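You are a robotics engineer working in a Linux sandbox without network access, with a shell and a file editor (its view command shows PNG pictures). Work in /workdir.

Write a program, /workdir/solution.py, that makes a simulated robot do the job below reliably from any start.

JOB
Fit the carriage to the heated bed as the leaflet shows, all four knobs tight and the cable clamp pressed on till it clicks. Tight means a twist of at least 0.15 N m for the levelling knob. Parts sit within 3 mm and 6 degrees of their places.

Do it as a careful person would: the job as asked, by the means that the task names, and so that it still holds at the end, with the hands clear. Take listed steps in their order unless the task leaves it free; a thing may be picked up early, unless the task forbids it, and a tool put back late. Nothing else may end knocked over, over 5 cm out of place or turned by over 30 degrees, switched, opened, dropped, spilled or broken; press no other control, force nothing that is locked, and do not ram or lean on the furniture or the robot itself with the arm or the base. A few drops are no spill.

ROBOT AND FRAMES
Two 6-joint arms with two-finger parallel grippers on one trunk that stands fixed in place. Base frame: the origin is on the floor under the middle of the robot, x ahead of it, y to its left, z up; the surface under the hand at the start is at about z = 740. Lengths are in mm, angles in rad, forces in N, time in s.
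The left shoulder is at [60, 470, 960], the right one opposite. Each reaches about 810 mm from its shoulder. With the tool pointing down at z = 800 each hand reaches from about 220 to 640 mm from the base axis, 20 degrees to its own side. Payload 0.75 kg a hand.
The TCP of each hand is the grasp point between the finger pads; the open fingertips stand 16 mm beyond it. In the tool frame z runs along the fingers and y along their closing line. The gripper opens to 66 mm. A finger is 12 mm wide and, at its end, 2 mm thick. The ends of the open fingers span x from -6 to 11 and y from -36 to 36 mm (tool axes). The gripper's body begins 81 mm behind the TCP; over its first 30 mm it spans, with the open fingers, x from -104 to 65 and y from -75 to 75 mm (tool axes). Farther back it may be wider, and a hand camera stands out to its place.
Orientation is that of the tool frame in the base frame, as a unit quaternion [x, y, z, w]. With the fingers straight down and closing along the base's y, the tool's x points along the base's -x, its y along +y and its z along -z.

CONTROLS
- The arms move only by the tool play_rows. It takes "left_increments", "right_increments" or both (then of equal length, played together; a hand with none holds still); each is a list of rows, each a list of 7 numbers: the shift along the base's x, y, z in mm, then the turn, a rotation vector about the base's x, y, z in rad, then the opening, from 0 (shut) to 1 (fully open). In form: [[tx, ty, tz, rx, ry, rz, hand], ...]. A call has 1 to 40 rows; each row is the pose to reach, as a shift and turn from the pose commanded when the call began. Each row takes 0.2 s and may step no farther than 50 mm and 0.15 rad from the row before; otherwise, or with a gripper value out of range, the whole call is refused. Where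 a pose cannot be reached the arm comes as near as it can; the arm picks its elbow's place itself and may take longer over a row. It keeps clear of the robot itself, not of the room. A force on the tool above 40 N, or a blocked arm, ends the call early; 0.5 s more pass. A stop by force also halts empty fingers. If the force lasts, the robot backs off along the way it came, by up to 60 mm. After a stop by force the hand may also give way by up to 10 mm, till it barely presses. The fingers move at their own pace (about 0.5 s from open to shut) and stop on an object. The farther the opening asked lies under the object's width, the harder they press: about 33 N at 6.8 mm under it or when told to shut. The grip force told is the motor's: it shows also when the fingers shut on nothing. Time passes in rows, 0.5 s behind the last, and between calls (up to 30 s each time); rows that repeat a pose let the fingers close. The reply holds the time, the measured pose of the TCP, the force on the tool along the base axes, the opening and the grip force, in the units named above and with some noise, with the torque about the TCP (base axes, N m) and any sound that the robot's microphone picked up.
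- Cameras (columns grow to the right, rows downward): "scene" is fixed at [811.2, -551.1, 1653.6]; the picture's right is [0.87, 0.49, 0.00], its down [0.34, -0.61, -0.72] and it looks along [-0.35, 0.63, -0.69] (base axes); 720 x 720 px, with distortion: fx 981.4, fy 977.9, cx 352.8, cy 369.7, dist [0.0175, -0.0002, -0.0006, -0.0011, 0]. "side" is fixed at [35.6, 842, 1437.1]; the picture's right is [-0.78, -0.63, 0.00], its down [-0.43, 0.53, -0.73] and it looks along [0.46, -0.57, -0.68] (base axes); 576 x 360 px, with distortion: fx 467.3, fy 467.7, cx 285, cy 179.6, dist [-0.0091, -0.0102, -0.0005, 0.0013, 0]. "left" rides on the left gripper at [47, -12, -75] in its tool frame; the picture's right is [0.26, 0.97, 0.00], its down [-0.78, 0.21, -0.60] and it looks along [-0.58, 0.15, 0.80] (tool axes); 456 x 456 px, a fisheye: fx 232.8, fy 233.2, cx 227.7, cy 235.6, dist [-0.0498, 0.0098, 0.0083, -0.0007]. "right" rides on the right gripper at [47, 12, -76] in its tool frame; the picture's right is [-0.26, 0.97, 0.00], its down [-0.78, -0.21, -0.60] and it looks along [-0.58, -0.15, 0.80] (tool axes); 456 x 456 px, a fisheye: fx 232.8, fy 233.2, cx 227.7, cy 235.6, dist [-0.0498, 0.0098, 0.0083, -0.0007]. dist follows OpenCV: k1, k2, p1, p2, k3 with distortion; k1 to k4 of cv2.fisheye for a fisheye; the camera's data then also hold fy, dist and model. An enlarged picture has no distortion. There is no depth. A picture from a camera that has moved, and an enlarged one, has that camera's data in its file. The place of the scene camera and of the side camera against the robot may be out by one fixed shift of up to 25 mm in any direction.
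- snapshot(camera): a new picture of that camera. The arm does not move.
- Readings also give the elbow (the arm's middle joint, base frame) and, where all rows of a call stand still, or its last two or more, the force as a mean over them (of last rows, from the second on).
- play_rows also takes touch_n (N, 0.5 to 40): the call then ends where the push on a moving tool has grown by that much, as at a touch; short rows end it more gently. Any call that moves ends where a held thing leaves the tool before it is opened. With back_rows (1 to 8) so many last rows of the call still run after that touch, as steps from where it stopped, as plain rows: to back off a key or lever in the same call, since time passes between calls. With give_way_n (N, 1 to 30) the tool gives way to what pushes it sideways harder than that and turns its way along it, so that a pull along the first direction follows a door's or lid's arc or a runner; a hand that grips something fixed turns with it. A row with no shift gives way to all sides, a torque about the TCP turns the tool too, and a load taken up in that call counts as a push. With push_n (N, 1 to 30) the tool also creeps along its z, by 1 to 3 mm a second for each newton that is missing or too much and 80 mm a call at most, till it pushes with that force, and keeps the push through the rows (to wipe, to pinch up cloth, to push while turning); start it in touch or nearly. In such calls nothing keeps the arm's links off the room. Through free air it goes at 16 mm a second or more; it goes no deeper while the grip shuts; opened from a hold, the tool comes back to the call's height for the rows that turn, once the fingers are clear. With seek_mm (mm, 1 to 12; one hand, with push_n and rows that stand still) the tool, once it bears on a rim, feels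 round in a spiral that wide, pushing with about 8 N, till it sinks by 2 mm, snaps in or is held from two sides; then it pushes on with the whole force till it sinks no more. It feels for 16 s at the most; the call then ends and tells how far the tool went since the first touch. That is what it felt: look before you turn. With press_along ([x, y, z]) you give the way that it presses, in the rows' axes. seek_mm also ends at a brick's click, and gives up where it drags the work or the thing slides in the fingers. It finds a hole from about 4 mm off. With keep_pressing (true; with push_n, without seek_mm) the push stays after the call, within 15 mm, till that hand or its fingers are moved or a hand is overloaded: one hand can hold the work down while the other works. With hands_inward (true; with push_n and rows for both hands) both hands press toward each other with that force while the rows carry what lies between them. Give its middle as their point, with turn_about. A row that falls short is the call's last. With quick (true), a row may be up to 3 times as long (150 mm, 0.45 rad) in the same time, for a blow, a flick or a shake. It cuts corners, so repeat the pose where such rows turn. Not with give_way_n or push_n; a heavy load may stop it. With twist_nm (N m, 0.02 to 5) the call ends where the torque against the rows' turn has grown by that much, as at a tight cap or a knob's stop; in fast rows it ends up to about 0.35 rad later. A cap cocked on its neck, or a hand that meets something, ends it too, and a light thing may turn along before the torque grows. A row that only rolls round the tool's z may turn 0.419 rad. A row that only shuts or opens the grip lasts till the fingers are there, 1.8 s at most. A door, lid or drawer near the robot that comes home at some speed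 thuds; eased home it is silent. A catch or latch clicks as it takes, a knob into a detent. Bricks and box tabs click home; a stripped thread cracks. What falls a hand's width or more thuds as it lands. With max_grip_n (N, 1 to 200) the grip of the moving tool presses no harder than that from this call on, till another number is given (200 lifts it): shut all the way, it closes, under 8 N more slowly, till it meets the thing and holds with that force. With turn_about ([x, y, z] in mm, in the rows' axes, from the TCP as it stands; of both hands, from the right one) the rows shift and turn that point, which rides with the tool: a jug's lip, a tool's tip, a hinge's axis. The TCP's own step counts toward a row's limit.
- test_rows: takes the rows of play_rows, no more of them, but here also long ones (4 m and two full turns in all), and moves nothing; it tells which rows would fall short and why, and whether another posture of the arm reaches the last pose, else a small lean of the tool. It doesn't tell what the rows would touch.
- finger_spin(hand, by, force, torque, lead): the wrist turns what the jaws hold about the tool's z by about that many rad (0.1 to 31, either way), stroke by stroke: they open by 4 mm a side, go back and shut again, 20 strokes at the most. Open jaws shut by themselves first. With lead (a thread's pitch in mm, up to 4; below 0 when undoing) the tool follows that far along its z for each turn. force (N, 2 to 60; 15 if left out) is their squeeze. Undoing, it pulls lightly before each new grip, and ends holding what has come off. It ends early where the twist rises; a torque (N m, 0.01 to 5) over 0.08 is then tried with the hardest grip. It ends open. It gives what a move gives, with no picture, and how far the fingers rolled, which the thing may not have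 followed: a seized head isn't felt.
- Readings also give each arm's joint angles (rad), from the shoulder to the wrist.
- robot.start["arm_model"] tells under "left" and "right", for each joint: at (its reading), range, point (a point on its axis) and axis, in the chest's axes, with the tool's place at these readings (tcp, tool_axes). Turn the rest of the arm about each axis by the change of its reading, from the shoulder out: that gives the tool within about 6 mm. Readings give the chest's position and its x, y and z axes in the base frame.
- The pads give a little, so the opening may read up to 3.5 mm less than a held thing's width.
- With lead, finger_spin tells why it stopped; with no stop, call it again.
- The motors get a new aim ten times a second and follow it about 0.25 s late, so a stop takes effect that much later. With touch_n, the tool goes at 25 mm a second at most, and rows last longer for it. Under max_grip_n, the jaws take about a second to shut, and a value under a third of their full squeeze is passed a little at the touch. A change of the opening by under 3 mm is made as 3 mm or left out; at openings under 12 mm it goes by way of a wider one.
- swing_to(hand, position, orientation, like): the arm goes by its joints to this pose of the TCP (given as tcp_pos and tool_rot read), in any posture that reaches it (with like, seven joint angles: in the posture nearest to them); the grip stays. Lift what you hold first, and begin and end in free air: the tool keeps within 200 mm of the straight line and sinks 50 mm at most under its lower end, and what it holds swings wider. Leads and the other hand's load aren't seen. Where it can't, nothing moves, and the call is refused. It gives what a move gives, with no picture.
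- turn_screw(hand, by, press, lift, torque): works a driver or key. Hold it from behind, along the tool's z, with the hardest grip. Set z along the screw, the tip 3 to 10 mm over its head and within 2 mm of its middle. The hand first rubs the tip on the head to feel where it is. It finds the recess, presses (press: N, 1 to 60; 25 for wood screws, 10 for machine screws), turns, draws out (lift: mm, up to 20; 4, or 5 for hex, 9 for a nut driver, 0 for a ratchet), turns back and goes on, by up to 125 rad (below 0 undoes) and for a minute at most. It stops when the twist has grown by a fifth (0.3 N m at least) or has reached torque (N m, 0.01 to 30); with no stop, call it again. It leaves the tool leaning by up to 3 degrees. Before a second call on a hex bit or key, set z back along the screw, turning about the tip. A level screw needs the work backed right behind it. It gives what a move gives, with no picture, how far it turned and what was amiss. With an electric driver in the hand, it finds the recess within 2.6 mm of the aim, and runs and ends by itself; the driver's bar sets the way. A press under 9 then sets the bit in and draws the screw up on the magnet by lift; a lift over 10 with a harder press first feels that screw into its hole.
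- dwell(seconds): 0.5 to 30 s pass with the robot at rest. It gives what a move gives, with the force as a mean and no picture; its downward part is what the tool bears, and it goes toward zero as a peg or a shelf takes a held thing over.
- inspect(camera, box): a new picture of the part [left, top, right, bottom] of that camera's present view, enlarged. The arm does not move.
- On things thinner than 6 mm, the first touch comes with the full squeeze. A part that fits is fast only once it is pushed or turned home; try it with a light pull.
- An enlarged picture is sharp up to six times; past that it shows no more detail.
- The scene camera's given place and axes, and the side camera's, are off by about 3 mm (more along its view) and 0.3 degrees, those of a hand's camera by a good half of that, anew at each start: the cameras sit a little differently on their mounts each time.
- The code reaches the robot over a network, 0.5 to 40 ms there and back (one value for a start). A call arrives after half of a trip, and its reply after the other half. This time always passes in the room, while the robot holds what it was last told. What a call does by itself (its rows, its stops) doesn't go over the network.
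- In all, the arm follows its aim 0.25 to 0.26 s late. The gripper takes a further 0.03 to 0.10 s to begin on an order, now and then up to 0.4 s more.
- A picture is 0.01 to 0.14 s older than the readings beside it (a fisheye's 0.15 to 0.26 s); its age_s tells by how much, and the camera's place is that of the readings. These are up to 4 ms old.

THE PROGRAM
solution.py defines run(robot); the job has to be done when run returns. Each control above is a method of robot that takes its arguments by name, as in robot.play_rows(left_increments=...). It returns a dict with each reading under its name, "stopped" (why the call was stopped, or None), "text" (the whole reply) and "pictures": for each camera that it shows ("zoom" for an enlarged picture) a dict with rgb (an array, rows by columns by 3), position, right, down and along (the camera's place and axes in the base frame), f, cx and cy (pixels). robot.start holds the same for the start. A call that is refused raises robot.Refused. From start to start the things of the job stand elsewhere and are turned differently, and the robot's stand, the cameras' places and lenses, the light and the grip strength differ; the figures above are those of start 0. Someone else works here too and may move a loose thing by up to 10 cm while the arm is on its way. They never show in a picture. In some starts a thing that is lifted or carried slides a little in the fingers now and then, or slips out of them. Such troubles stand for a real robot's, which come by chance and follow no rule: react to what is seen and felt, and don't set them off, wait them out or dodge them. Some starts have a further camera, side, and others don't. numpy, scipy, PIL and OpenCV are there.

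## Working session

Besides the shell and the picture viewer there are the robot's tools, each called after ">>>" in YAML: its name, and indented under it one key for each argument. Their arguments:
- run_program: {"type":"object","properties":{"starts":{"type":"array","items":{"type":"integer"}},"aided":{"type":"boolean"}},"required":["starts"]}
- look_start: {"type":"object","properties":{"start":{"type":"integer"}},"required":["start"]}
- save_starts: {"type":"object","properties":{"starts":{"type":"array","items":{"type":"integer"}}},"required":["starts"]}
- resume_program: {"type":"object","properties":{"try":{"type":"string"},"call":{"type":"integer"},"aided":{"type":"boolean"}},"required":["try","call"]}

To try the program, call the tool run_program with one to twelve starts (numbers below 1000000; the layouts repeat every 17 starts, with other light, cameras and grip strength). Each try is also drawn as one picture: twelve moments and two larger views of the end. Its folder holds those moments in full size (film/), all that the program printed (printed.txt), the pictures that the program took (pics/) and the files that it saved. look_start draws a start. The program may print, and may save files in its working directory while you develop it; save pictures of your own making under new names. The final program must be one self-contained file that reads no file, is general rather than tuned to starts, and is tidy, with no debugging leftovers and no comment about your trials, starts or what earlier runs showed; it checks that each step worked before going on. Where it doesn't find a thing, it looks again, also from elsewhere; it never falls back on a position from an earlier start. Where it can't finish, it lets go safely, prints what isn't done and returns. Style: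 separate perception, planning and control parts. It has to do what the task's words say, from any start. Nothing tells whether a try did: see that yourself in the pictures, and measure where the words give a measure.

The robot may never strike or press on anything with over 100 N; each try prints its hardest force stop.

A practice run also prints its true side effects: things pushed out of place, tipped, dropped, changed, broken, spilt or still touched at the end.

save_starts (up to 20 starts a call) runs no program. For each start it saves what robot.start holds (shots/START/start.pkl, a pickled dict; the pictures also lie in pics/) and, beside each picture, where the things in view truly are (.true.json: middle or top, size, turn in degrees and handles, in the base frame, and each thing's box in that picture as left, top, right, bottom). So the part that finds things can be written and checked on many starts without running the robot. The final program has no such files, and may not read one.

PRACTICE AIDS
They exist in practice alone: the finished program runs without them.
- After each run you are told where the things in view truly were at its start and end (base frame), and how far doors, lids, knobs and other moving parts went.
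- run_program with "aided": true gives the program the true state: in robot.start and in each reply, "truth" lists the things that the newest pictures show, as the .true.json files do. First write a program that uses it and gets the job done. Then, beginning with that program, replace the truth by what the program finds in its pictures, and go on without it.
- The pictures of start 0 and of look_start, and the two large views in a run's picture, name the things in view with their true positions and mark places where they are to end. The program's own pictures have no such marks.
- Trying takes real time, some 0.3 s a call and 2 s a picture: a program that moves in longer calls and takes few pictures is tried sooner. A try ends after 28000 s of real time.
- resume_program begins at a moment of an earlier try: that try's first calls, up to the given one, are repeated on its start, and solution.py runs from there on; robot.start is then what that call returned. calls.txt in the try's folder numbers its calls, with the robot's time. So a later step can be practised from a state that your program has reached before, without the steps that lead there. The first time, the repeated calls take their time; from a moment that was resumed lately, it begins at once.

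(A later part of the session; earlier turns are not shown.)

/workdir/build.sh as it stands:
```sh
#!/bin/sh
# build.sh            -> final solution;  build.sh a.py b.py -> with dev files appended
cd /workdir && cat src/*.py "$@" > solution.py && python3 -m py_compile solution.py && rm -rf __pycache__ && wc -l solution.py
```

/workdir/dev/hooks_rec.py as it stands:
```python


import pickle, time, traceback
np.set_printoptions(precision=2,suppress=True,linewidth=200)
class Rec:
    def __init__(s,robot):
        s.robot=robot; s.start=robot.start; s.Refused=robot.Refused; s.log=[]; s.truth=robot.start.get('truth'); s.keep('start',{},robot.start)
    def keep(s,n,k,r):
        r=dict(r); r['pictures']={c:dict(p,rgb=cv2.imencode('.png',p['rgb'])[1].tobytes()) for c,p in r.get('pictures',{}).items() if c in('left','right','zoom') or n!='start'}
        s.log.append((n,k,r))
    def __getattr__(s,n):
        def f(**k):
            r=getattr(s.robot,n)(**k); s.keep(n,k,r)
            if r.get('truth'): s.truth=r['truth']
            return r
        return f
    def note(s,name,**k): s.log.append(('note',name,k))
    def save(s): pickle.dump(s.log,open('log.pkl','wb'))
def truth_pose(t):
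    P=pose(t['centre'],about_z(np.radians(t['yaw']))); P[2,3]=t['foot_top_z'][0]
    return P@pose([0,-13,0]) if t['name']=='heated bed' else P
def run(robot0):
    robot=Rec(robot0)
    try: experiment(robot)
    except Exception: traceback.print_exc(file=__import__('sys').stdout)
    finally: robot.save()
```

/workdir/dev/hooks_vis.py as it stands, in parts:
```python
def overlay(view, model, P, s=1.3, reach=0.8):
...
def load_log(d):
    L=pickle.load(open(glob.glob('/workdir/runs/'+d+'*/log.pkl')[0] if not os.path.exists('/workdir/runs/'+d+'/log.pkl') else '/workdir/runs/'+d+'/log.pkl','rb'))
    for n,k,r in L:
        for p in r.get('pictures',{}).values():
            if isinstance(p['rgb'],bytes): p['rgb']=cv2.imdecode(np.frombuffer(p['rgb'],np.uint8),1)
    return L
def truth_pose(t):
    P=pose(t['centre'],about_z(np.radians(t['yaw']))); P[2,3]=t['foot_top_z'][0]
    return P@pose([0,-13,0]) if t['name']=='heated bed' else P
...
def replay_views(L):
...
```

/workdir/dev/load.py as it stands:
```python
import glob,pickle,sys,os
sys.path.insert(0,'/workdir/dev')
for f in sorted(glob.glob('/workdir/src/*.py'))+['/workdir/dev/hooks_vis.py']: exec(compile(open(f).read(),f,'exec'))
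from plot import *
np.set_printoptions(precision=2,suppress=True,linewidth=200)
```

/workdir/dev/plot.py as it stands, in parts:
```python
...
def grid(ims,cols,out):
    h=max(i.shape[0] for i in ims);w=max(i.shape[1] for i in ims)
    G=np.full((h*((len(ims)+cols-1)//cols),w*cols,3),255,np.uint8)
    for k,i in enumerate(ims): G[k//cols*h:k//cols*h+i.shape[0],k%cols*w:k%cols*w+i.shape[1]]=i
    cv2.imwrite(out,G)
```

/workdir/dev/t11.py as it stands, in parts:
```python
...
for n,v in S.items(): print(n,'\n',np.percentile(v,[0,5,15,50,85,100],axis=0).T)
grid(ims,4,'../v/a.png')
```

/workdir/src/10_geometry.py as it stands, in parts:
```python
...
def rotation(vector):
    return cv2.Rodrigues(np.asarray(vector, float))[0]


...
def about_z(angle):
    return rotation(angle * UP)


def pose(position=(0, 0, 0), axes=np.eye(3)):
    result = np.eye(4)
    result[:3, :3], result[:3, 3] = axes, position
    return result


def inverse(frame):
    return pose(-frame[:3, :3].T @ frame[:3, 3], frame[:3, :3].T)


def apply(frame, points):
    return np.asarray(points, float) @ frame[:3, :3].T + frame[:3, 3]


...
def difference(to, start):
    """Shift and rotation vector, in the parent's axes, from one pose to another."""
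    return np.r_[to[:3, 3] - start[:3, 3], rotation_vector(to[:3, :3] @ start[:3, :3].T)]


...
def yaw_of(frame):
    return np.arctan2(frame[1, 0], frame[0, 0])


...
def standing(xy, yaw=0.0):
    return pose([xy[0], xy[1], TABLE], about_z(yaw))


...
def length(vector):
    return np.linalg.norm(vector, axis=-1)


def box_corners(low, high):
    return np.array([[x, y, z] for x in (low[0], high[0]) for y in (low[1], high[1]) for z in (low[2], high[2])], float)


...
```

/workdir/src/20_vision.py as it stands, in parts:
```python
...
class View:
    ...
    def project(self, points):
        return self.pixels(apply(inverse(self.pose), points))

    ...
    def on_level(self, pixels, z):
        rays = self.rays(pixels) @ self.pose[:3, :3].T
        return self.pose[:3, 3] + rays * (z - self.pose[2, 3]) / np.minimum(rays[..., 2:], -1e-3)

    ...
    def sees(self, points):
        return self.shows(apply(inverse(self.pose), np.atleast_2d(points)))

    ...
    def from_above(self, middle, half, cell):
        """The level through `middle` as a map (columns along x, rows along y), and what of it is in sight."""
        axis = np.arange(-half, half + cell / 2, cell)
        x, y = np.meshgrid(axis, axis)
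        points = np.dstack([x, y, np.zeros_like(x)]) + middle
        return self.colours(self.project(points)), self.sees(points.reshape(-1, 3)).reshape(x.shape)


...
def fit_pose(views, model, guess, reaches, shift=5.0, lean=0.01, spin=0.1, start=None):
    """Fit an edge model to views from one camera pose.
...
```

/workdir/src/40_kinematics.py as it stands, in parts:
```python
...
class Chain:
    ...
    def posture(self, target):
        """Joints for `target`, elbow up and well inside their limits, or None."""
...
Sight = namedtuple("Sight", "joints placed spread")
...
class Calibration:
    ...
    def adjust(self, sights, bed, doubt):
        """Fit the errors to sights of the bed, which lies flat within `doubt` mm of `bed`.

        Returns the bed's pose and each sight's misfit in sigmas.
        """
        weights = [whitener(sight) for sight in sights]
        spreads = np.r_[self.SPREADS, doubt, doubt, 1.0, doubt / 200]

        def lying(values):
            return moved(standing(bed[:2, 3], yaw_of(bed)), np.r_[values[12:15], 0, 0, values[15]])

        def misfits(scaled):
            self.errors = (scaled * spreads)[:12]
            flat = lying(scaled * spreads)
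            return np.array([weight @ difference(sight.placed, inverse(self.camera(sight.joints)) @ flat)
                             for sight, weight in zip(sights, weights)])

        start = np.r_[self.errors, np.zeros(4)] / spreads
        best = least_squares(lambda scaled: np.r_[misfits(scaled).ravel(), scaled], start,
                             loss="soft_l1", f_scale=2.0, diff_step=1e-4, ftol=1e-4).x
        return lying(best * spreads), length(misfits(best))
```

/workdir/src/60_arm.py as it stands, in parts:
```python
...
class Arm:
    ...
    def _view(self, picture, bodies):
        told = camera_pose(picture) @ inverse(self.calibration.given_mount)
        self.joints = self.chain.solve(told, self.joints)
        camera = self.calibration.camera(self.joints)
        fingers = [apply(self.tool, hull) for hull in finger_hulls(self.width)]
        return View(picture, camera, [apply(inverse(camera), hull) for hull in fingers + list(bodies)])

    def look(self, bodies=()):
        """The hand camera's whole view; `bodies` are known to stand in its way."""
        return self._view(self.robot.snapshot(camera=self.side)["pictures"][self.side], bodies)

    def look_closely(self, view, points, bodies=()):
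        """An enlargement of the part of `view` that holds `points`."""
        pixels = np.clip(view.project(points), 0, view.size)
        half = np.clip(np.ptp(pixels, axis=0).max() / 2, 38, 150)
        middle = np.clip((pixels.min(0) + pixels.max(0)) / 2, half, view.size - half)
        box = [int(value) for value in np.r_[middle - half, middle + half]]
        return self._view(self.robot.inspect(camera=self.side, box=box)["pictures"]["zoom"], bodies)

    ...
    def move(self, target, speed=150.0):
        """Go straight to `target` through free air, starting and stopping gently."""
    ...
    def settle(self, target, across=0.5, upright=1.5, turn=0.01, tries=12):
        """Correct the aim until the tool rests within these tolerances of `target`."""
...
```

View /workdir/v/a.png

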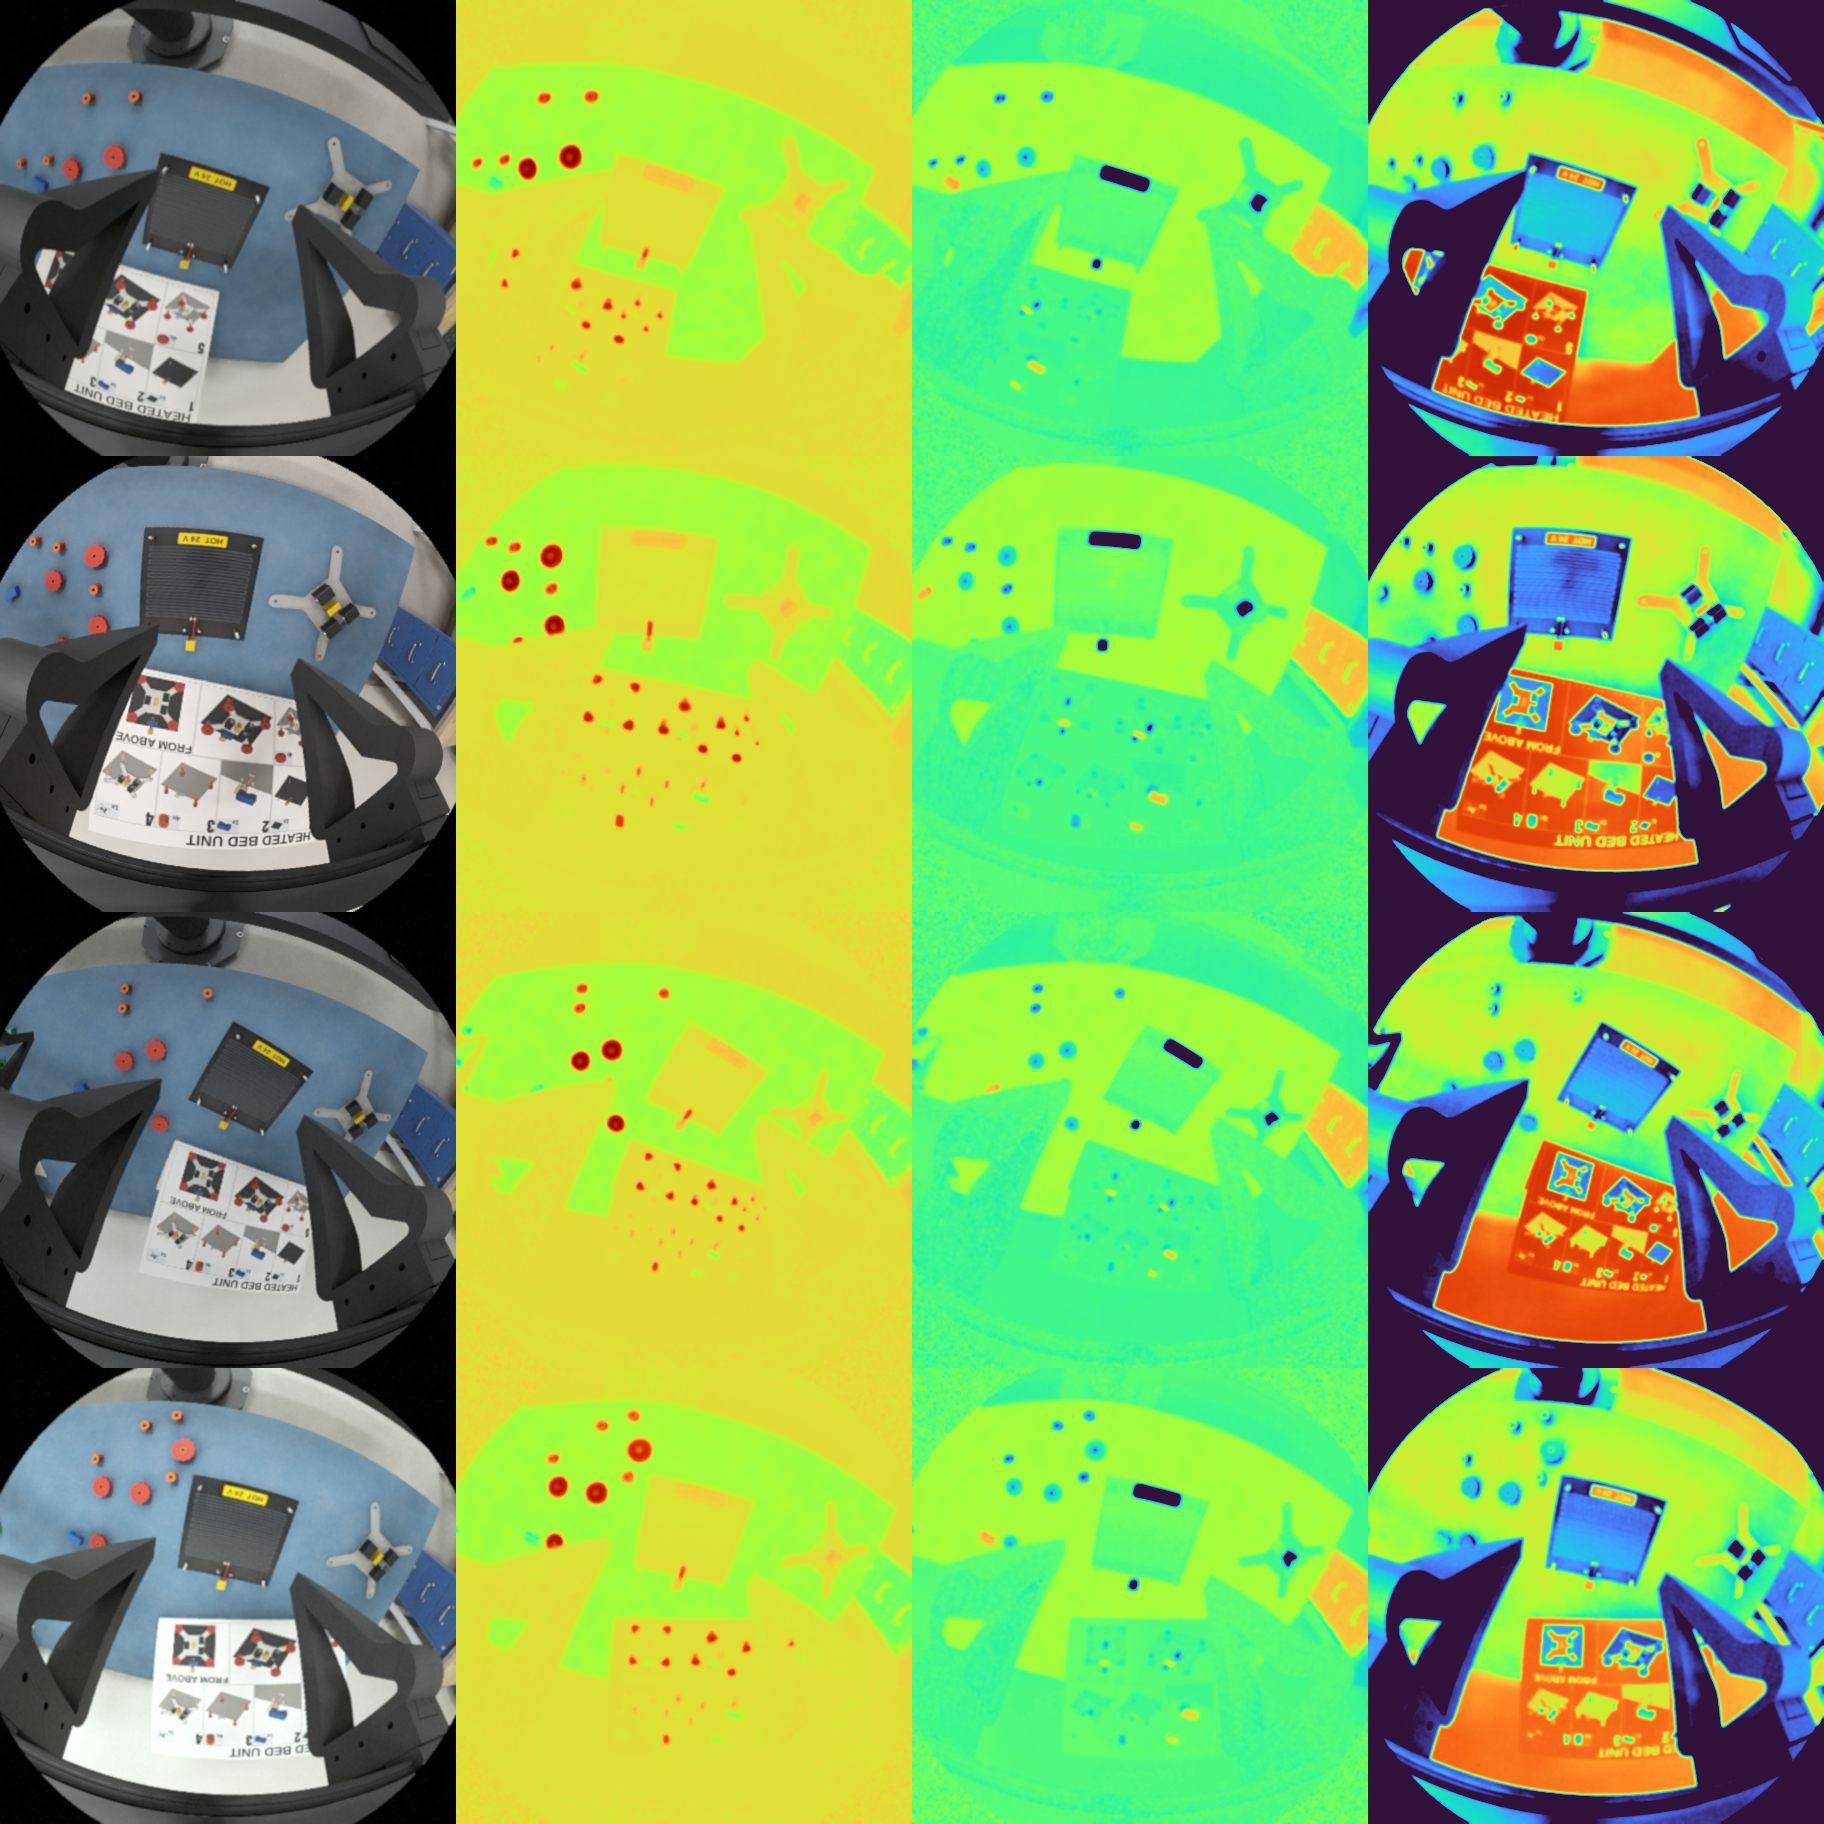

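```bash
cd /workdir && cat > src/30_finding.py <<'E'
# =============================================================================
# Perception: finding things
# =============================================================================

# The part of the table that belongs to this job; another kit lies to its right.
AREA_LOW, AREA_HIGH = np.array([230.0, -225.0]), np.array([800.0, 720.0])

Colours = namedtuple("Colours", "yellow red orange blue table white")
Blob = namedtuple("Blob", "middle yaw long wide whole")


def colour_masks(rgb):
    logs = np.log(cv2.GaussianBlur(rgb, (0, 0), 0.8) + 8)
    red, blue = logs[..., 0] - logs[..., 1], logs[..., 2] - logs[..., 1]
    lit, cool = rgb.max(-1) > 35, blue - red
    table = lit & (cool > 0.2) & (red < 0)
    usual = min(np.median(cool[table]), 0.55) if table.any() else 0.45
    bright = np.median(logs[..., 1][table]) if table.any() else 4.8
    warm = lit & (red > 0.3)
    return Colours(yellow=lit & (blue < -0.55) & (red < 0.3),
                   red=warm & (blue > -0.4 * red), orange=warm & (blue <= -0.4 * red),
                   blue=table & (cool > usual + 0.27), table=table,
                   white=(np.abs(cool) < 0.2) & (logs[..., 1] > bright + 0.25))


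def blobs(view, mask, z):
    """The patches of a mask, laid onto level `z`, that lie in the job's area."""
    count, labels = cv2.connectedComponents(mask.astype(np.uint8))
    found = []
    for label in np.nonzero(np.bincount(labels.ravel(), minlength=count) >= 14)[0][1:]:
        patch = labels == label
        outline = max(cv2.findContours(patch.astype(np.uint8), cv2.RETR_EXTERNAL, cv2.CHAIN_APPROX_NONE)[0], key=len)
        points = view.on_level(outline[:, 0].astype(float), z)
        middle, sides, angle = cv2.minAreaRect(points[:, :2].astype(np.float32))
        if (middle > AREA_LOW).all() and (middle < AREA_HIGH).all():
            yaw = np.radians(angle) + (sides[1] > sides[0]) * np.pi / 2
            whole = view.sees(points + 0.15 * (points - [*middle, z])).all()
            found.append((Blob(np.array(middle), yaw, max(sides), min(sides), whole), patch))
    return found


def best_fit(fits):
    return max(fits, key=lambda fit: fit.count * fit.share, default=None)


def fit_bed(views, guess, doubt, lean):
    """The bed near `guess`. Its track repeats, so it only counts once the outline and label fit."""
    reaches = [reach for reach in (12, 8, 5, 3.5) if reach < 2 * doubt] + [2.5, 2.5, 1.5, 0.8]
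    return fit_pose(views, bed_edges, guess, reaches, shift=doubt, lean=lean, spin=0.02 * doubt)


def find_bed(view, lean):
    """The bed, by its yellow label; `lean` is how far the camera may be tipped."""
    fits = []
    for label, _ in blobs(view, colour_masks(view.rgb).yellow, TABLE + BED_TOP):
        if 58 < label.long < 88 and 10 < label.wide < 28:
            for yaw in (label.yaw, label.yaw + np.pi):
                fit = fit_bed([view], standing(label.middle, yaw) @ pose([0, 72.7, 0]), 10, lean)
                fits.append(fit_bed([view], fit.pose, 5, lean))
    best = best_fit(fits)
    return best if best and best.share > 0.6 and best.count > 120 else None


def bearings_show(view, carriage):
    """How much darker the carriage is where its bearings should be than where none should."""
    spots = np.array([[-32, 23], [-32, -23], [-32, 30], [-32, -30], [32, 0]])
    here, there = (view.colours(view.project(apply(carriage, np.c_[sign * spots, np.full(5, 15.0)]))[None])
                   for sign in (1, -1))
    return there.mean() - here.mean()


def find_carriage(view):
    """The carriage on the table, by its yellow handle."""
    fits = []
    for handle, _ in blobs(view, colour_masks(view.rgb).yellow, TABLE + HANDLE_SIZE[2] - 3):
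        if 18 < handle.long < 48 and handle.wide > 7:
            for turn in np.radians(np.arange(-45, 45, 10)):
                fits.append(fit_pose([view], carriage_edges, standing(handle.middle, handle.yaw + turn),
                                     [9, 6, 4, 2, 1], shift=6, lean=0.01, spin=0.2))
    best = best_fit(fits)
    if not best or best.share < 0.5 or best.count < 100:
        return None
    choices = [best.pose @ pose(axes=about_z(quarter * np.pi / 2)) for quarter in range(4)]
    facing = max(choices, key=lambda choice: bearings_show(view, choice))
    return fit_pose([view], carriage_edges, facing, [2, 1], shift=3)


Leaflet = namedtuple("Leaflet", "foot half")
LEAFLET_SLOPE = 1.96


def find_leaflet(views):
    """The leaflet's foot: the straight border between the table and the white card behind it."""
    points = []
    for view in views:
        rgb, seen = view.from_above([700, 200, TABLE], 400, 2.0)
        colours = colour_masks(rgb)
        table, white = colours.table & seen, colours.white & seen
        rows, columns = np.nonzero(table[:, :-7] & table[:, 2:-5] & white[:, 5:-2] & ~table[:, 7:] & ~white[:, 3:-4])
        points.append(np.c_[300 + 2.0 * (columns + 4), -200 + 2.0 * rows])
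    points = np.vstack(points)
    points = points[(points[:, 0] > 540) & (points[:, 0] < AREA_HIGH[0])]
    best = points[:0]
    for yaw in np.radians(np.arange(-30, 31)):
        depths = points @ about_z(yaw)[:2, 0]
        for depth in np.unique(np.round(depths / 2) * 2):
            near = np.abs(depths - depth) < 3.5
            best = points[near] if near.sum() > len(best) else best
    if len(best) < 40 or np.ptp(best[:, 1]) < 100:
        return None
    slope, offset = np.polyfit(best[:, 1], best[:, 0], 1)
    low, high = np.percentile(best[:, 1], [1, 99])
    middle = (low + high) / 2
    return Leaflet(standing([offset + slope * middle, middle], -np.arctan(slope)), max(420 - (high - low) / 2, 215))


E
cd dev && cat > t12.py <<'E'
from load import *
import json,time
for s in range(17):
    d=pickle.load(open(f'../shots/{s}/start.pkl','rb')); T={}
    for f in ('scene','left','right'):
        for t in json.load(open(f'../shots/{s}/pics/000_{f}.true.json'))['things']: T[t['name']]=t
    a=Arm(type('x',(),{'start':d}),'left'); v=a._view(d['pictures']['left'],())
    t0=time.time(); f=find_bed(v,.08); t1=time.time()
    if f is None: print(s,'no bed'); continue
    B=truth_pose(T['heated bed']); e=difference(f.pose,B)
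    v.pose=B@inverse(f.pose)@v.pose
    c=find_carriage(v); t2=time.time(); l=find_leaflet([v]); t3=time.time()
    LF=truth_pose(T['leaflet'])@pose([0,-96.5,0],about_z(np.pi/2))
    print(s,'bed %.2f %d'%(f.share,f.count),e[:3],np.degrees(e[3:]),'| car',c and ('%.2f %d'%(c.share,c.count),difference(c.pose,truth_pose(T['bed carriage']))[[0,1,2,5]]*[1,1,1,57.3]),'| leaf',l and (difference(inverse(LF)@l.foot,np.eye(4))[[0,1,5]]*[1,1,57.3],int(l.half)),'stud gap %.0f'%-apply(inverse(LF)@B,STUDS)[:,0].max(),'%.1f %.1f %.1f'%(t1-t0,t2-t1,t3-t2))
E
python3 t12.py
```

```text
0 bed 0.88 287 [16.1  -0.44  4.31] [ 0.87 -2.19 -0.84] | car ('0.96 214', array([-2.53,  1.75, -0.65,  0.42])) | leaf (array([  2.93, 103.41,  -0.29]), 313) stud gap 86 0.1 0.5 0.1
1 bed 0.83 232 [ -2.31 -16.52  -3.36] [-3.51  1.04  0.26] | car ('0.94 388', array([-3.34,  0.15,  7.32,  0.01])) | leaf (array([ 4.6 , 96.14, -1.58]), 311) stud gap 111 0.1 0.3 0.1Traceback (most recent call last):
  File "/workdir/dev/t12.py", line 13, in <module>
    LF=truth_pose(T['leaflet'])@pose([0,-96.5,0],about_z(np.pi/2))
                  ~^^^^^^^^^^^
KeyError: 'leaflet'
```

```bash
cd /workdir/dev && sed -i "s/    LF=truth_pose(T\['leaflet'\])/    LF=(truth_pose(T['leaflet']) if 'leaflet' in T else np.eye(4))/" t12.py && python3 t12.py
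```

```text
0 bed 0.88 287 [16.1  -0.44  4.31] [ 0.87 -2.19 -0.84] | car ('0.96 214', array([-2.53,  1.75, -0.65,  0.42])) | leaf (array([  2.93, 103.41,  -0.29]), 313) stud gap 86 0.1 0.5 0.1
1 bed 0.83 232 [ -2.31 -16.52  -3.36] [-3.51  1.04  0.26] | car ('0.94 388', array([-3.34,  0.15,  7.32,  0.01])) | leaf (array([ 4.6 , 96.14, -1.58]), 311) stud gap 111 0.1 0.3 0.1
2 bed 0.98 314 [ -2.15 -19.26  -1.03] [-3.5   0.71 -0.37] | car ('0.86 235', array([ 0.68,  1.04, -1.09, -0.36])) | leaf (array([ 390.5 , -639.12,  -81.57]), 337) stud gap -440 0.1 0.5 0.1
3 bed 1.00 338 [  3.55 -20.91  -2.35] [-4.21  0.47  5.24] | car ('0.98 338', array([-1.78,  0.29,  0.37,  0.34])) | leaf (array([ 3.82, -5.46, -0.29]), 277) stud gap 88 0.1 0.8 0.1
4 bed 0.99 347 [-9.47  0.5   1.04] [-0.22  1.95 -2.63] | car ('0.93 345', array([-0.26,  0.44,  1.57, -0.43])) | leaf (array([  4.03, 120.16,  -0.82]), 332) stud gap 113 0.1 0.7 0.1
5 bed 0.99 312 [12.15  7.38 -5.03] [ 1.49 -1.33  0.97] | car ('0.95 310', array([-1.67,  0.14,  3.52,  0.15])) | leaf (array([ 400.73, -666.51,  -92.74]), 355) stud gap -452 0.1 0.5 0.1
6 bed 0.99 327 [ -4.92 -10.02  -3.59] [-1.86  0.92 -2.4 ] | car ('0.91 204', array([-1.92,  0.64,  1.95,  0.4 ])) | leaf (array([ 4.44, 91.88, -0.6 ]), 311) stud gap 101 0.1 0.7 0.1
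7 bed 0.89 299 [ 4.69 11.34 -5.73] [1.76 0.05 2.42] | car ('0.85 289', array([-2.07, -1.65,  5.04, -0.2 ])) | leaf (array([  4.89, 100.27,  -0.21]), 311) stud gap 127 0.1 0.5 0.1
8 bed 0.97 351 [-24.24  12.86  -8.31] [-0.15  3.44  4.37] | car ('0.87 204', array([-0.8 ,  0.91,  1.98,  0.26])) | leaf (array([ 423.65, -679.07, -105.74]), 250) stud gap -478 0.1 0.5 0.1
9 bed 0.99 312 [-10.06  10.83  -1.36] [1.52 2.57 0.44] | car ('0.92 252', array([-3.45,  1.35,  0.55,  0.29])) | leaf (array([ 3.49, 77.64,  0.88]), 291) stud gap 159 0.1 0.5 0.1
10 bed 0.99 359 [ -9.03 -22.88  -7.66] [-3.02  1.77  0.11] | car ('0.93 323', array([ 0.11,  0.91,  1.21, -0.4 ])) | leaf (array([ 299.5 , -689.29,  -75.62]), 309) stud gap -448 0.1 0.3 0.1
11 bed 0.96 331 [0.46 7.4  0.85] [ 1.2   1.07 -1.4 ] | car ('0.83 212', array([-0.78, -0.34,  3.04, -0.26])) | leaf (array([ 411.5 , -723.64,  -83.95]), 222) stud gap -479 0.1 0.5 0.1
12 bed 1.00 362 [ 8.43  9.24 -5.61] [ 1.74 -0.21  1.16] | car ('0.95 353', array([-2.87, -0.35,  3.82,  0.38])) | leaf (array([  4.17, 131.06,   0.  ]), 340) stud gap 106 0.1 0.5 0.1
13 bed 0.99 332 [ 4.23  9.51 -3.21] [ 1.65  0.03 -0.06] | car ('0.94 315', array([-1.57,  0.26,  1.98, -0.28])) | leaf (array([ 3.47, 74.11, -0.14]), 287) stud gap 143 0.1 0.5 0.1
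14 bed 0.91 329 [-4.68 14.85 -4.04] [1.54 1.78 2.59] | car ('0.88 308', array([-1.22,  1.03,  2.47, -0.21])) | leaf (array([  3.7 , -64.65,  -1.02]), 276) stud gap 107 0.1 0.5 0.1
15 bed 0.99 357 [-12.4   -2.39  -3.65] [-0.77  2.93 -6.16] | car ('0.98 202', array([-0.7 ,  0.8 ,  1.63,  0.27])) | leaf (array([ 403.5 , -675.13,  -79.37]), 313) stud gap -478 0.1 0.5 0.1
16 bed 0.97 352 [-7.34  7.55 -5.64] [0.48 2.85 0.89] | car ('0.98 144', array([-1.13,  1.24, -0.34,  0.49])) | leaf (array([ 407.5 , -710.36,  -81.62]), 250) stud gap -476 0.1 0.4 0.1
```

```bash
cd /workdir && cat > dev/x_common.py <<'E'

def hand(position, yaw=0.0, tilt=0.0):
    return pose(position, about_z(yaw) @ rotation([0, -tilt, 0]) @ TOOL_DOWN)
def things(robot,name): return [truth_pose(t) for t in robot.truth if t['name']==name]
def calibrate(robot,arm):
    arm.move(hand([430,290,970]))
    v=arm.look(); f=find_bed(v,.08); sights=[Sight(arm.joints,inverse(v.pose)@f.pose,f.spread)]
    bed,mis=arm.calibration.adjust(sights,f.pose,30); c=bed[:3,3]
    for k,(d,yaw,tilt) in enumerate((([20,20,150],.9,0),([20,60,120],1.9,0),([-60,170,140],1.5,0),([70,0,110],0,0),([0,0,150],0,.5),([30,-70,110],-1.,0),([-60,-70,110],-2.2,0),([-100,-200,130],-1.8,0),([20,-200,100],-1.2,0.),([60,-220,110],-.8,.5))):
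        T=hand(c+d,yaw,tilt)
        if arm.posture(T) is None: print('skip',d); continue
        arm.move(T); v=arm.look(); f=fit_bed([v],bed,10 if k<3 else 4,.05); f=fit_bed([v],f.pose,3,.05)
        print(k,'%.2f %d'%(f.share,f.count),difference(f.pose,bed)*[1,1,1,57,57,57],'miss',difference(arm.tool,T)[:3])
        if f.share>.6 and f.count>80:
            sights.append(Sight(arm.joints,inverse(v.pose)@f.pose,f.spread)); bed,mis=arm.calibration.adjust(sights,bed,30)
    print('misfit',mis,'errors',arm.calibration.errors*([1e3]*6+[1]*3+[1e3]*3),'bed err',difference(bed,things(robot,'heated bed')[0])*[1,1,1,57,57,57])
    robot.note('cal',errors=arm.calibration.errors.copy(),bed=bed)
    return bed
E
cat > dev/e5.py <<'E'
def experiment(robot):
    L=Arm(robot,'left'); R=Arm(robot,'right'); T0=list(robot.truth)
    R.move(hand([270,-300,1020]))
    bed=calibrate(robot,L)
    def get(name): return [truth_pose(t) for t in T0 if t['name']==name]
    def shots(tag,P,size,poses):
        for off,yaw,tilt in poses:
            T=hand(P[:3,3]+off,yaw,tilt)
            if L.posture(T) is None: print('skip',tag,off); continue
            L.move(T); L.settle(T,2,3,.05); v=L.look(); z=L.look_closely(v,apply(P,box_corners([-size,-size,0],[size,size,20]))); robot.note('shot',tag=tag,P=P,views=[(x.pose,x.shadows) for x in (v,z)])
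    near=lambda n:min(get(n),key=lambda P:length(P[:2,3]-[60,470]))
    shots('clamp',near('cable clamp'),22,[([0,0,70],0,.4),([0,0,70],-1.5,0.3),([-20,20,70],-.8,.6),([0,50,70],-1.5,.5),([-50,0,70],0,.5)])
    shots('knob',near('levelling knob'),22,[([0,0,70],0,0),([40,0,70],0,0),([-50,0,70],0,.5)])
    shots('spacer',near('silicone spacer'),12,[([0,0,70],0,0),([40,0,70],0,0)])
    shots('pins',bed@pose(CLAMP_SITE),25,[([0,0,80],0,0),([45,0,80],0,0),([0,50,80],-1.5,.4),([-50,0,80],0,.5)])
    shots('stud',bed@pose(STUDS[0]+[0,0,10]),20,[([0,0,80],0,0),([-40,0,80],0,.5)])
    C=get('bed carriage')[0]; y=yaw_of(C)
    shots('carriage',C,45,[([0,0,80],y,0),([0,0,80],y+np.pi/2,0),(C[:3,1]*45+[0,0,80],y+np.pi/2,0),([0,0,80],y+np.pi,0.3),(-C[:3,1]*30+[0,0,80],y+np.pi/2,.4)])
    L.move(hand([400,300,1000]))
E
./build.sh dev/hooks_rec.py dev/x_common.py dev/e5.py
```

```text
881 solution.py
```

>>> run_program:
  starts: [16,4]
  aided: true

```text
start 16: the program ran to its end; ended at 208 s after 108 calls; force stops 0; side effects: none; picture: runs/009_start16/film.png
truly, at the start (base frame, mm): heated bed middle [472.0, 296.0, 758.0], turned -98.0 degrees; bed carriage middle [481.0, 538.0, 752.0], turned -83.0 degrees; silicone spacer middle [314.0, 170.0, 749.0], turned -112.0 degrees; silicone spacer middle [354.0, 66.0, 749.0], turned -120.0 degrees; silicone spacer middle [440.0, -43.0, 749.0], turned -109.0 degrees; silicone spacer middle [300.0, -11.0, 749.0], turned -120.0 degrees; cable clamp middle [478.0, 55.0, 747.0], turned -87.0 degrees; levelling knob middle [421.0, 110.0, 747.0], turned -86.0 degrees; levelling knob middle [410.0, 23.0, 747.0], turned -109.0 degrees; levelling knob middle [541.0, 113.0, 747.0], turned -98.0 degrees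; levelling knob middle [604.0, 112.0, 747.0], turned -102.0 degrees; terminal block middle [370.0, -280.0, 750.0], turned -90.0 degrees; plug-in relay middle [370.0, -335.0, 751.0], turned -90.0 degrees; plug-in relay middle [370.0, -390.0, 751.0], turned -90.0 degrees; main board middle [490.0, -370.0, 752.0], turned -90.0 degrees
truly, at the end (base frame, mm): heated bed middle [472.0, 296.0, 758.0], turned -98.0 degrees; bed carriage middle [481.0, 538.0, 752.0], turned -83.0 degrees; silicone spacer middle [314.0, 170.0, 749.0], turned -112.0 degrees; silicone spacer middle [354.0, 66.0, 749.0], turned -120.0 degrees; silicone spacer middle [440.0, -43.0, 749.0], turned -109.0 degrees; silicone spacer middle [300.0, -11.0, 749.0], turned -120.0 degrees; cable clamp middle [478.0, 55.0, 747.0], turned -87.0 degrees; levelling knob middle [421.0, 110.0, 747.0], turned -86.0 degrees; levelling knob middle [350.0, -16.0, 747.0], turned -109.0 degrees; levelling knob middle [541.0, 113.0, 747.0], turned -98.0 degrees; levelling knob middle [604.0, 112.0, 747.0], turned -102.0 degrees; plug-in relay middle [370.0, -335.0, 751.0], turned -90.0 degrees; terminal block middle [370.0, -280.0, 750.0], turned -90.0 degrees; plug-in relay middle [370.0, -390.0, 751.0], turned -90.0 degrees; main board middle [490.0, -370.0, 752.0], turned -90.0 degrees; controller casing middle [490.0, -530.0, 769.0], turned -90.0 degrees
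0 0.86 1026 [0.23 1.36 0.52 0.09 0.45 0.01] miss [ 3.59 -2.43  5.39]
1 0.75 868 [-1.99  0.72 -0.2  -0.46 -0.32 -0.12] miss [ 3.62 -4.3   4.46]
2 1.00 302 [ 1.21  1.38 -0.72  1.03  0.29 -0.2 ] miss [ 1.76 -0.12 -0.04]
3 0.97 897 [-0.94  0.25  0.11  0.2  -0.19  0.03] miss [-1.9  -1.41 -1.02]
4 0.95 730 [ 1.01  0.01  0.47 -0.19  0.01 -0.02] miss [-0.04 -0.84 -2.13]
5 0.69 816 [ 0.13  0.29 -0.32  0.07  0.01 -0.03] miss [-0.72 -0.4  -0.72]
6 0.84 765 [ 0.86 -0.06  0.62  0.12  0.07 -0.04] miss [ 1.92  0.63 -3.72]
7 1.00 76 [ 1.28  2.82 -3.19  1.78 -2.46 -0.83] miss [-0.48  0.73 -0.1 ]
8 1.00 119 [ 0.94  1.6  -0.71  0.42 -0.6   0.15] miss [ 0.83  3.93 -1.96]
9 0.00 0 [0. 0. 0. 0. 0. 0.] miss [  0.17   2.09 -10.77]
misfit [1.11 2.67 2.64 2.03 2.17 1.6  1.12 1.19 2.41] errors [  0.17  -0.81  -7.1  -19.75 -37.57  -9.97   2.31   1.72   0.27   3.53  -2.05  -0.32] bed err [13.12  3.16  0.8   0.    0.    0.07]

start 4: the program ran to its end; ended at 222 s after 116 calls; force stops 0; side effects: none; picture: runs/009_start4/film.png
truly, at the start (base frame, mm): heated bed middle [456.0, 311.0, 758.0], turned -88.0 degrees; bed carriage middle [420.0, 532.0, 752.0], turned -95.0 degrees; silicone spacer middle [342.0, 135.0, 749.0], turned -110.0 degrees; silicone spacer middle [386.0, 85.0, 749.0], turned -102.0 degrees; silicone spacer middle [314.0, 52.0, 749.0], turned -105.0 degrees; silicone spacer middle [379.0, -49.0, 749.0], turned -78.0 degrees; cable clamp middle [463.0, -22.0, 747.0], turned -76.0 degrees; levelling knob middle [438.0, 138.0, 747.0], turned -92.0 degrees; levelling knob middle [457.0, 63.0, 747.0], turned -87.0 degrees; levelling knob middle [531.0, 146.0, 747.0], turned -114.0 degrees; levelling knob middle [526.0, 42.0, 747.0], turned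 -91.0 degrees; leaflet middle [744.0, 220.0, 873.0], turned -83.0 degrees; terminal block middle [370.0, -280.0, 750.0], turned -90.0 degrees; plug-in relay middle [370.0, -335.0, 751.0], turned -90.0 degrees; plug-in relay middle [370.0, -390.0, 751.0], turned -90.0 degrees
truly, at the end (base frame, mm): heated bed middle [456.0, 311.0, 758.0], turned -88.0 degrees; bed carriage middle [420.0, 532.0, 752.0], turned -95.0 degrees; silicone spacer middle [342.0, 135.0, 749.0], turned -110.0 degrees; silicone spacer middle [386.0, 85.0, 749.0], turned -102.0 degrees; silicone spacer middle [314.0, 52.0, 749.0], turned -105.0 degrees; silicone spacer middle [379.0, -49.0, 749.0], turned -78.0 degrees; cable clamp middle [463.0, -22.0, 747.0], turned -76.0 degrees; levelling knob middle [438.0, 138.0, 747.0], turned -92.0 degrees; levelling knob middle [368.0, 21.0, 747.0], turned -87.0 degrees; levelling knob middle [531.0, 146.0, 747.0], turned -114.0 degrees; levelling knob middle [526.0, 42.0, 747.0], turned -91.0 degrees; plug-in relay middle [370.0, -335.0, 751.0], turned -90.0 degrees; terminal block middle [370.0, -280.0, 750.0], turned -90.0 degrees; plug-in relay middle [370.0, -390.0, 751.0], turned -90.0 degrees; main board middle [490.0, -370.0, 752.0], turned -90.0 degrees; leaflet middle [744.0, 220.0, 873.0], turned -83.0 degrees
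0 0.87 1030 [-3.08  1.01 -0.17  0.04  0.39 -0.11] miss [ 1.13 -0.48  4.13]
1 0.77 863 [-0.66  0.72 -0.03 -0.51 -0.16 -0.1 ] miss [ 1.78 -0.12  4.75]
2 0.99 314 [-3.54 -1.43 -1.02  0.65  0.26 -0.3 ] miss [ 0.41 -0.21  2.84]
3 0.97 879 [-1.31  0.79 -0.39  0.23 -0.26  0.07] miss [-0.62 -1.84  0.76]
4 0.93 690 [-1.02 -1.28  0.63 -0.38  0.17 -0.17] miss [ 1.31 -1.79  1.71]
5 0.77 810 [ 1.16  0.96  0.02 -0.1  -0.03 -0.03] miss [-1.91 -3.5   1.28]
6 0.86 767 [ 1.51 -0.98  1.5   0.02 -0.07 -0.1 ] miss [-0.99  1.02 -1.02]
7 1.00 74 [ 1.71  0.36  0.37  1.54  0.53 -0.14] miss [-0.36 -0.25  1.8 ]
8 0.95 100 [ 2.8   3.79 -5.96 -0.21 -2.77 -0.92] miss [-0.82  0.46 -0.96]
9 0.00 0 [0. 0. 0. 0. 0. 0.] miss [-0.86  0.74 -9.85]
misfit [1.63 1.9  2.33 2.56 2.18 2.21 1.01 2.85 4.02] errors [  0.04  -1.09  -1.75 -22.21 -23.4   57.39  -0.81   0.5    1.78   5.32  -2.04  -0.32] bed err [6.7  3.7  1.07 0.   0.   0.29]
```

```bash
cd /workdir && sed -i 's/, diff_step=1e-4, ftol=1e-4//' src/40_kinematics.py && cd dev && cat > t13.py <<'E'
from load import *
import time
for run in sys.argv[1:]:
  L=load_log(run); cal=[k for n,t,k in L if n=='note' and t=='cal'][0]; ims=[]; sights=[]
  B=[truth_pose(t) for t in L[0][2]['truth'] if t['name']=='heated bed'][0]
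  for i,(a,p,r) in enumerate(replay_views(L)):
    a.calibration.errors=cal['errors']; v=a._view(p,()); f=fit_bed([v],cal['bed'],4,.05); f=fit_bed([v],f.pose,3,.05); ims.append(overlay(v,bed_edges,f.pose,1.1))
    if f.share>.6: sights.append(Sight(a.joints,inverse(v.pose)@f.pose,f.spread))
    if i==10: break
  a.calibration.errors=np.zeros(12); t=time.time(); bed,mis=a.calibration.adjust(sights,cal['bed'],30)
  print(time.time()-t,mis,a.calibration.errors*([1e3]*6+[1]*3+[1e3]*3),difference(bed,B))
  bed,mis=a.calibration.adjust(sights,B,.5)
  print(mis,a.calibration.errors*([1e3]*6+[1]*3+[1e3]*3),difference(bed,B))
grid(ims,4,'../v/a.png')
E
python3 t13.py 009_start4 009_start16
```

```text
0.25595927238464355 [1.67 1.88 2.32 2.57 2.24 2.41 0.98 2.73 1.64 4.  ] [  0.1   -1.03  -1.84 -22.13 -23.16  59.19  -0.85   0.57   1.78   5.39  -2.17  -0.34] [6.72 3.67 1.07 0.   0.   0.01]
[2.22 2.23 2.05 3.44 2.25 3.14 1.42 2.65 1.98 3.87] [ 13.02  -8.36  10.58 -21.51 -27.46  63.86  -1.05   0.8    1.91   5.13  -3.11  -0.38] [ 2.02 -0.23  0.78  0.    0.   -0.  ]
0.2570793628692627 [1.11 2.69 2.65 2.03 2.16 1.55 1.15 1.24 2.35 2.43] [  0.04  -0.43  -7.67 -19.71 -37.46 -10.44   2.28   1.71   0.22   3.48  -2.01  -0.31] [13.27  3.19  0.82  0.    0.    0.  ]
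[2.16 3.1  2.15 2.49 2.49 3.03 1.14 1.29 2.96 2.23] [ 10.89  -7.37   4.77 -19.13 -41.92  -3.6    2.18   2.09   0.37   3.12  -3.2   -0.39] [ 8.84 -0.17  0.47  0.    0.   -0.  ]
```

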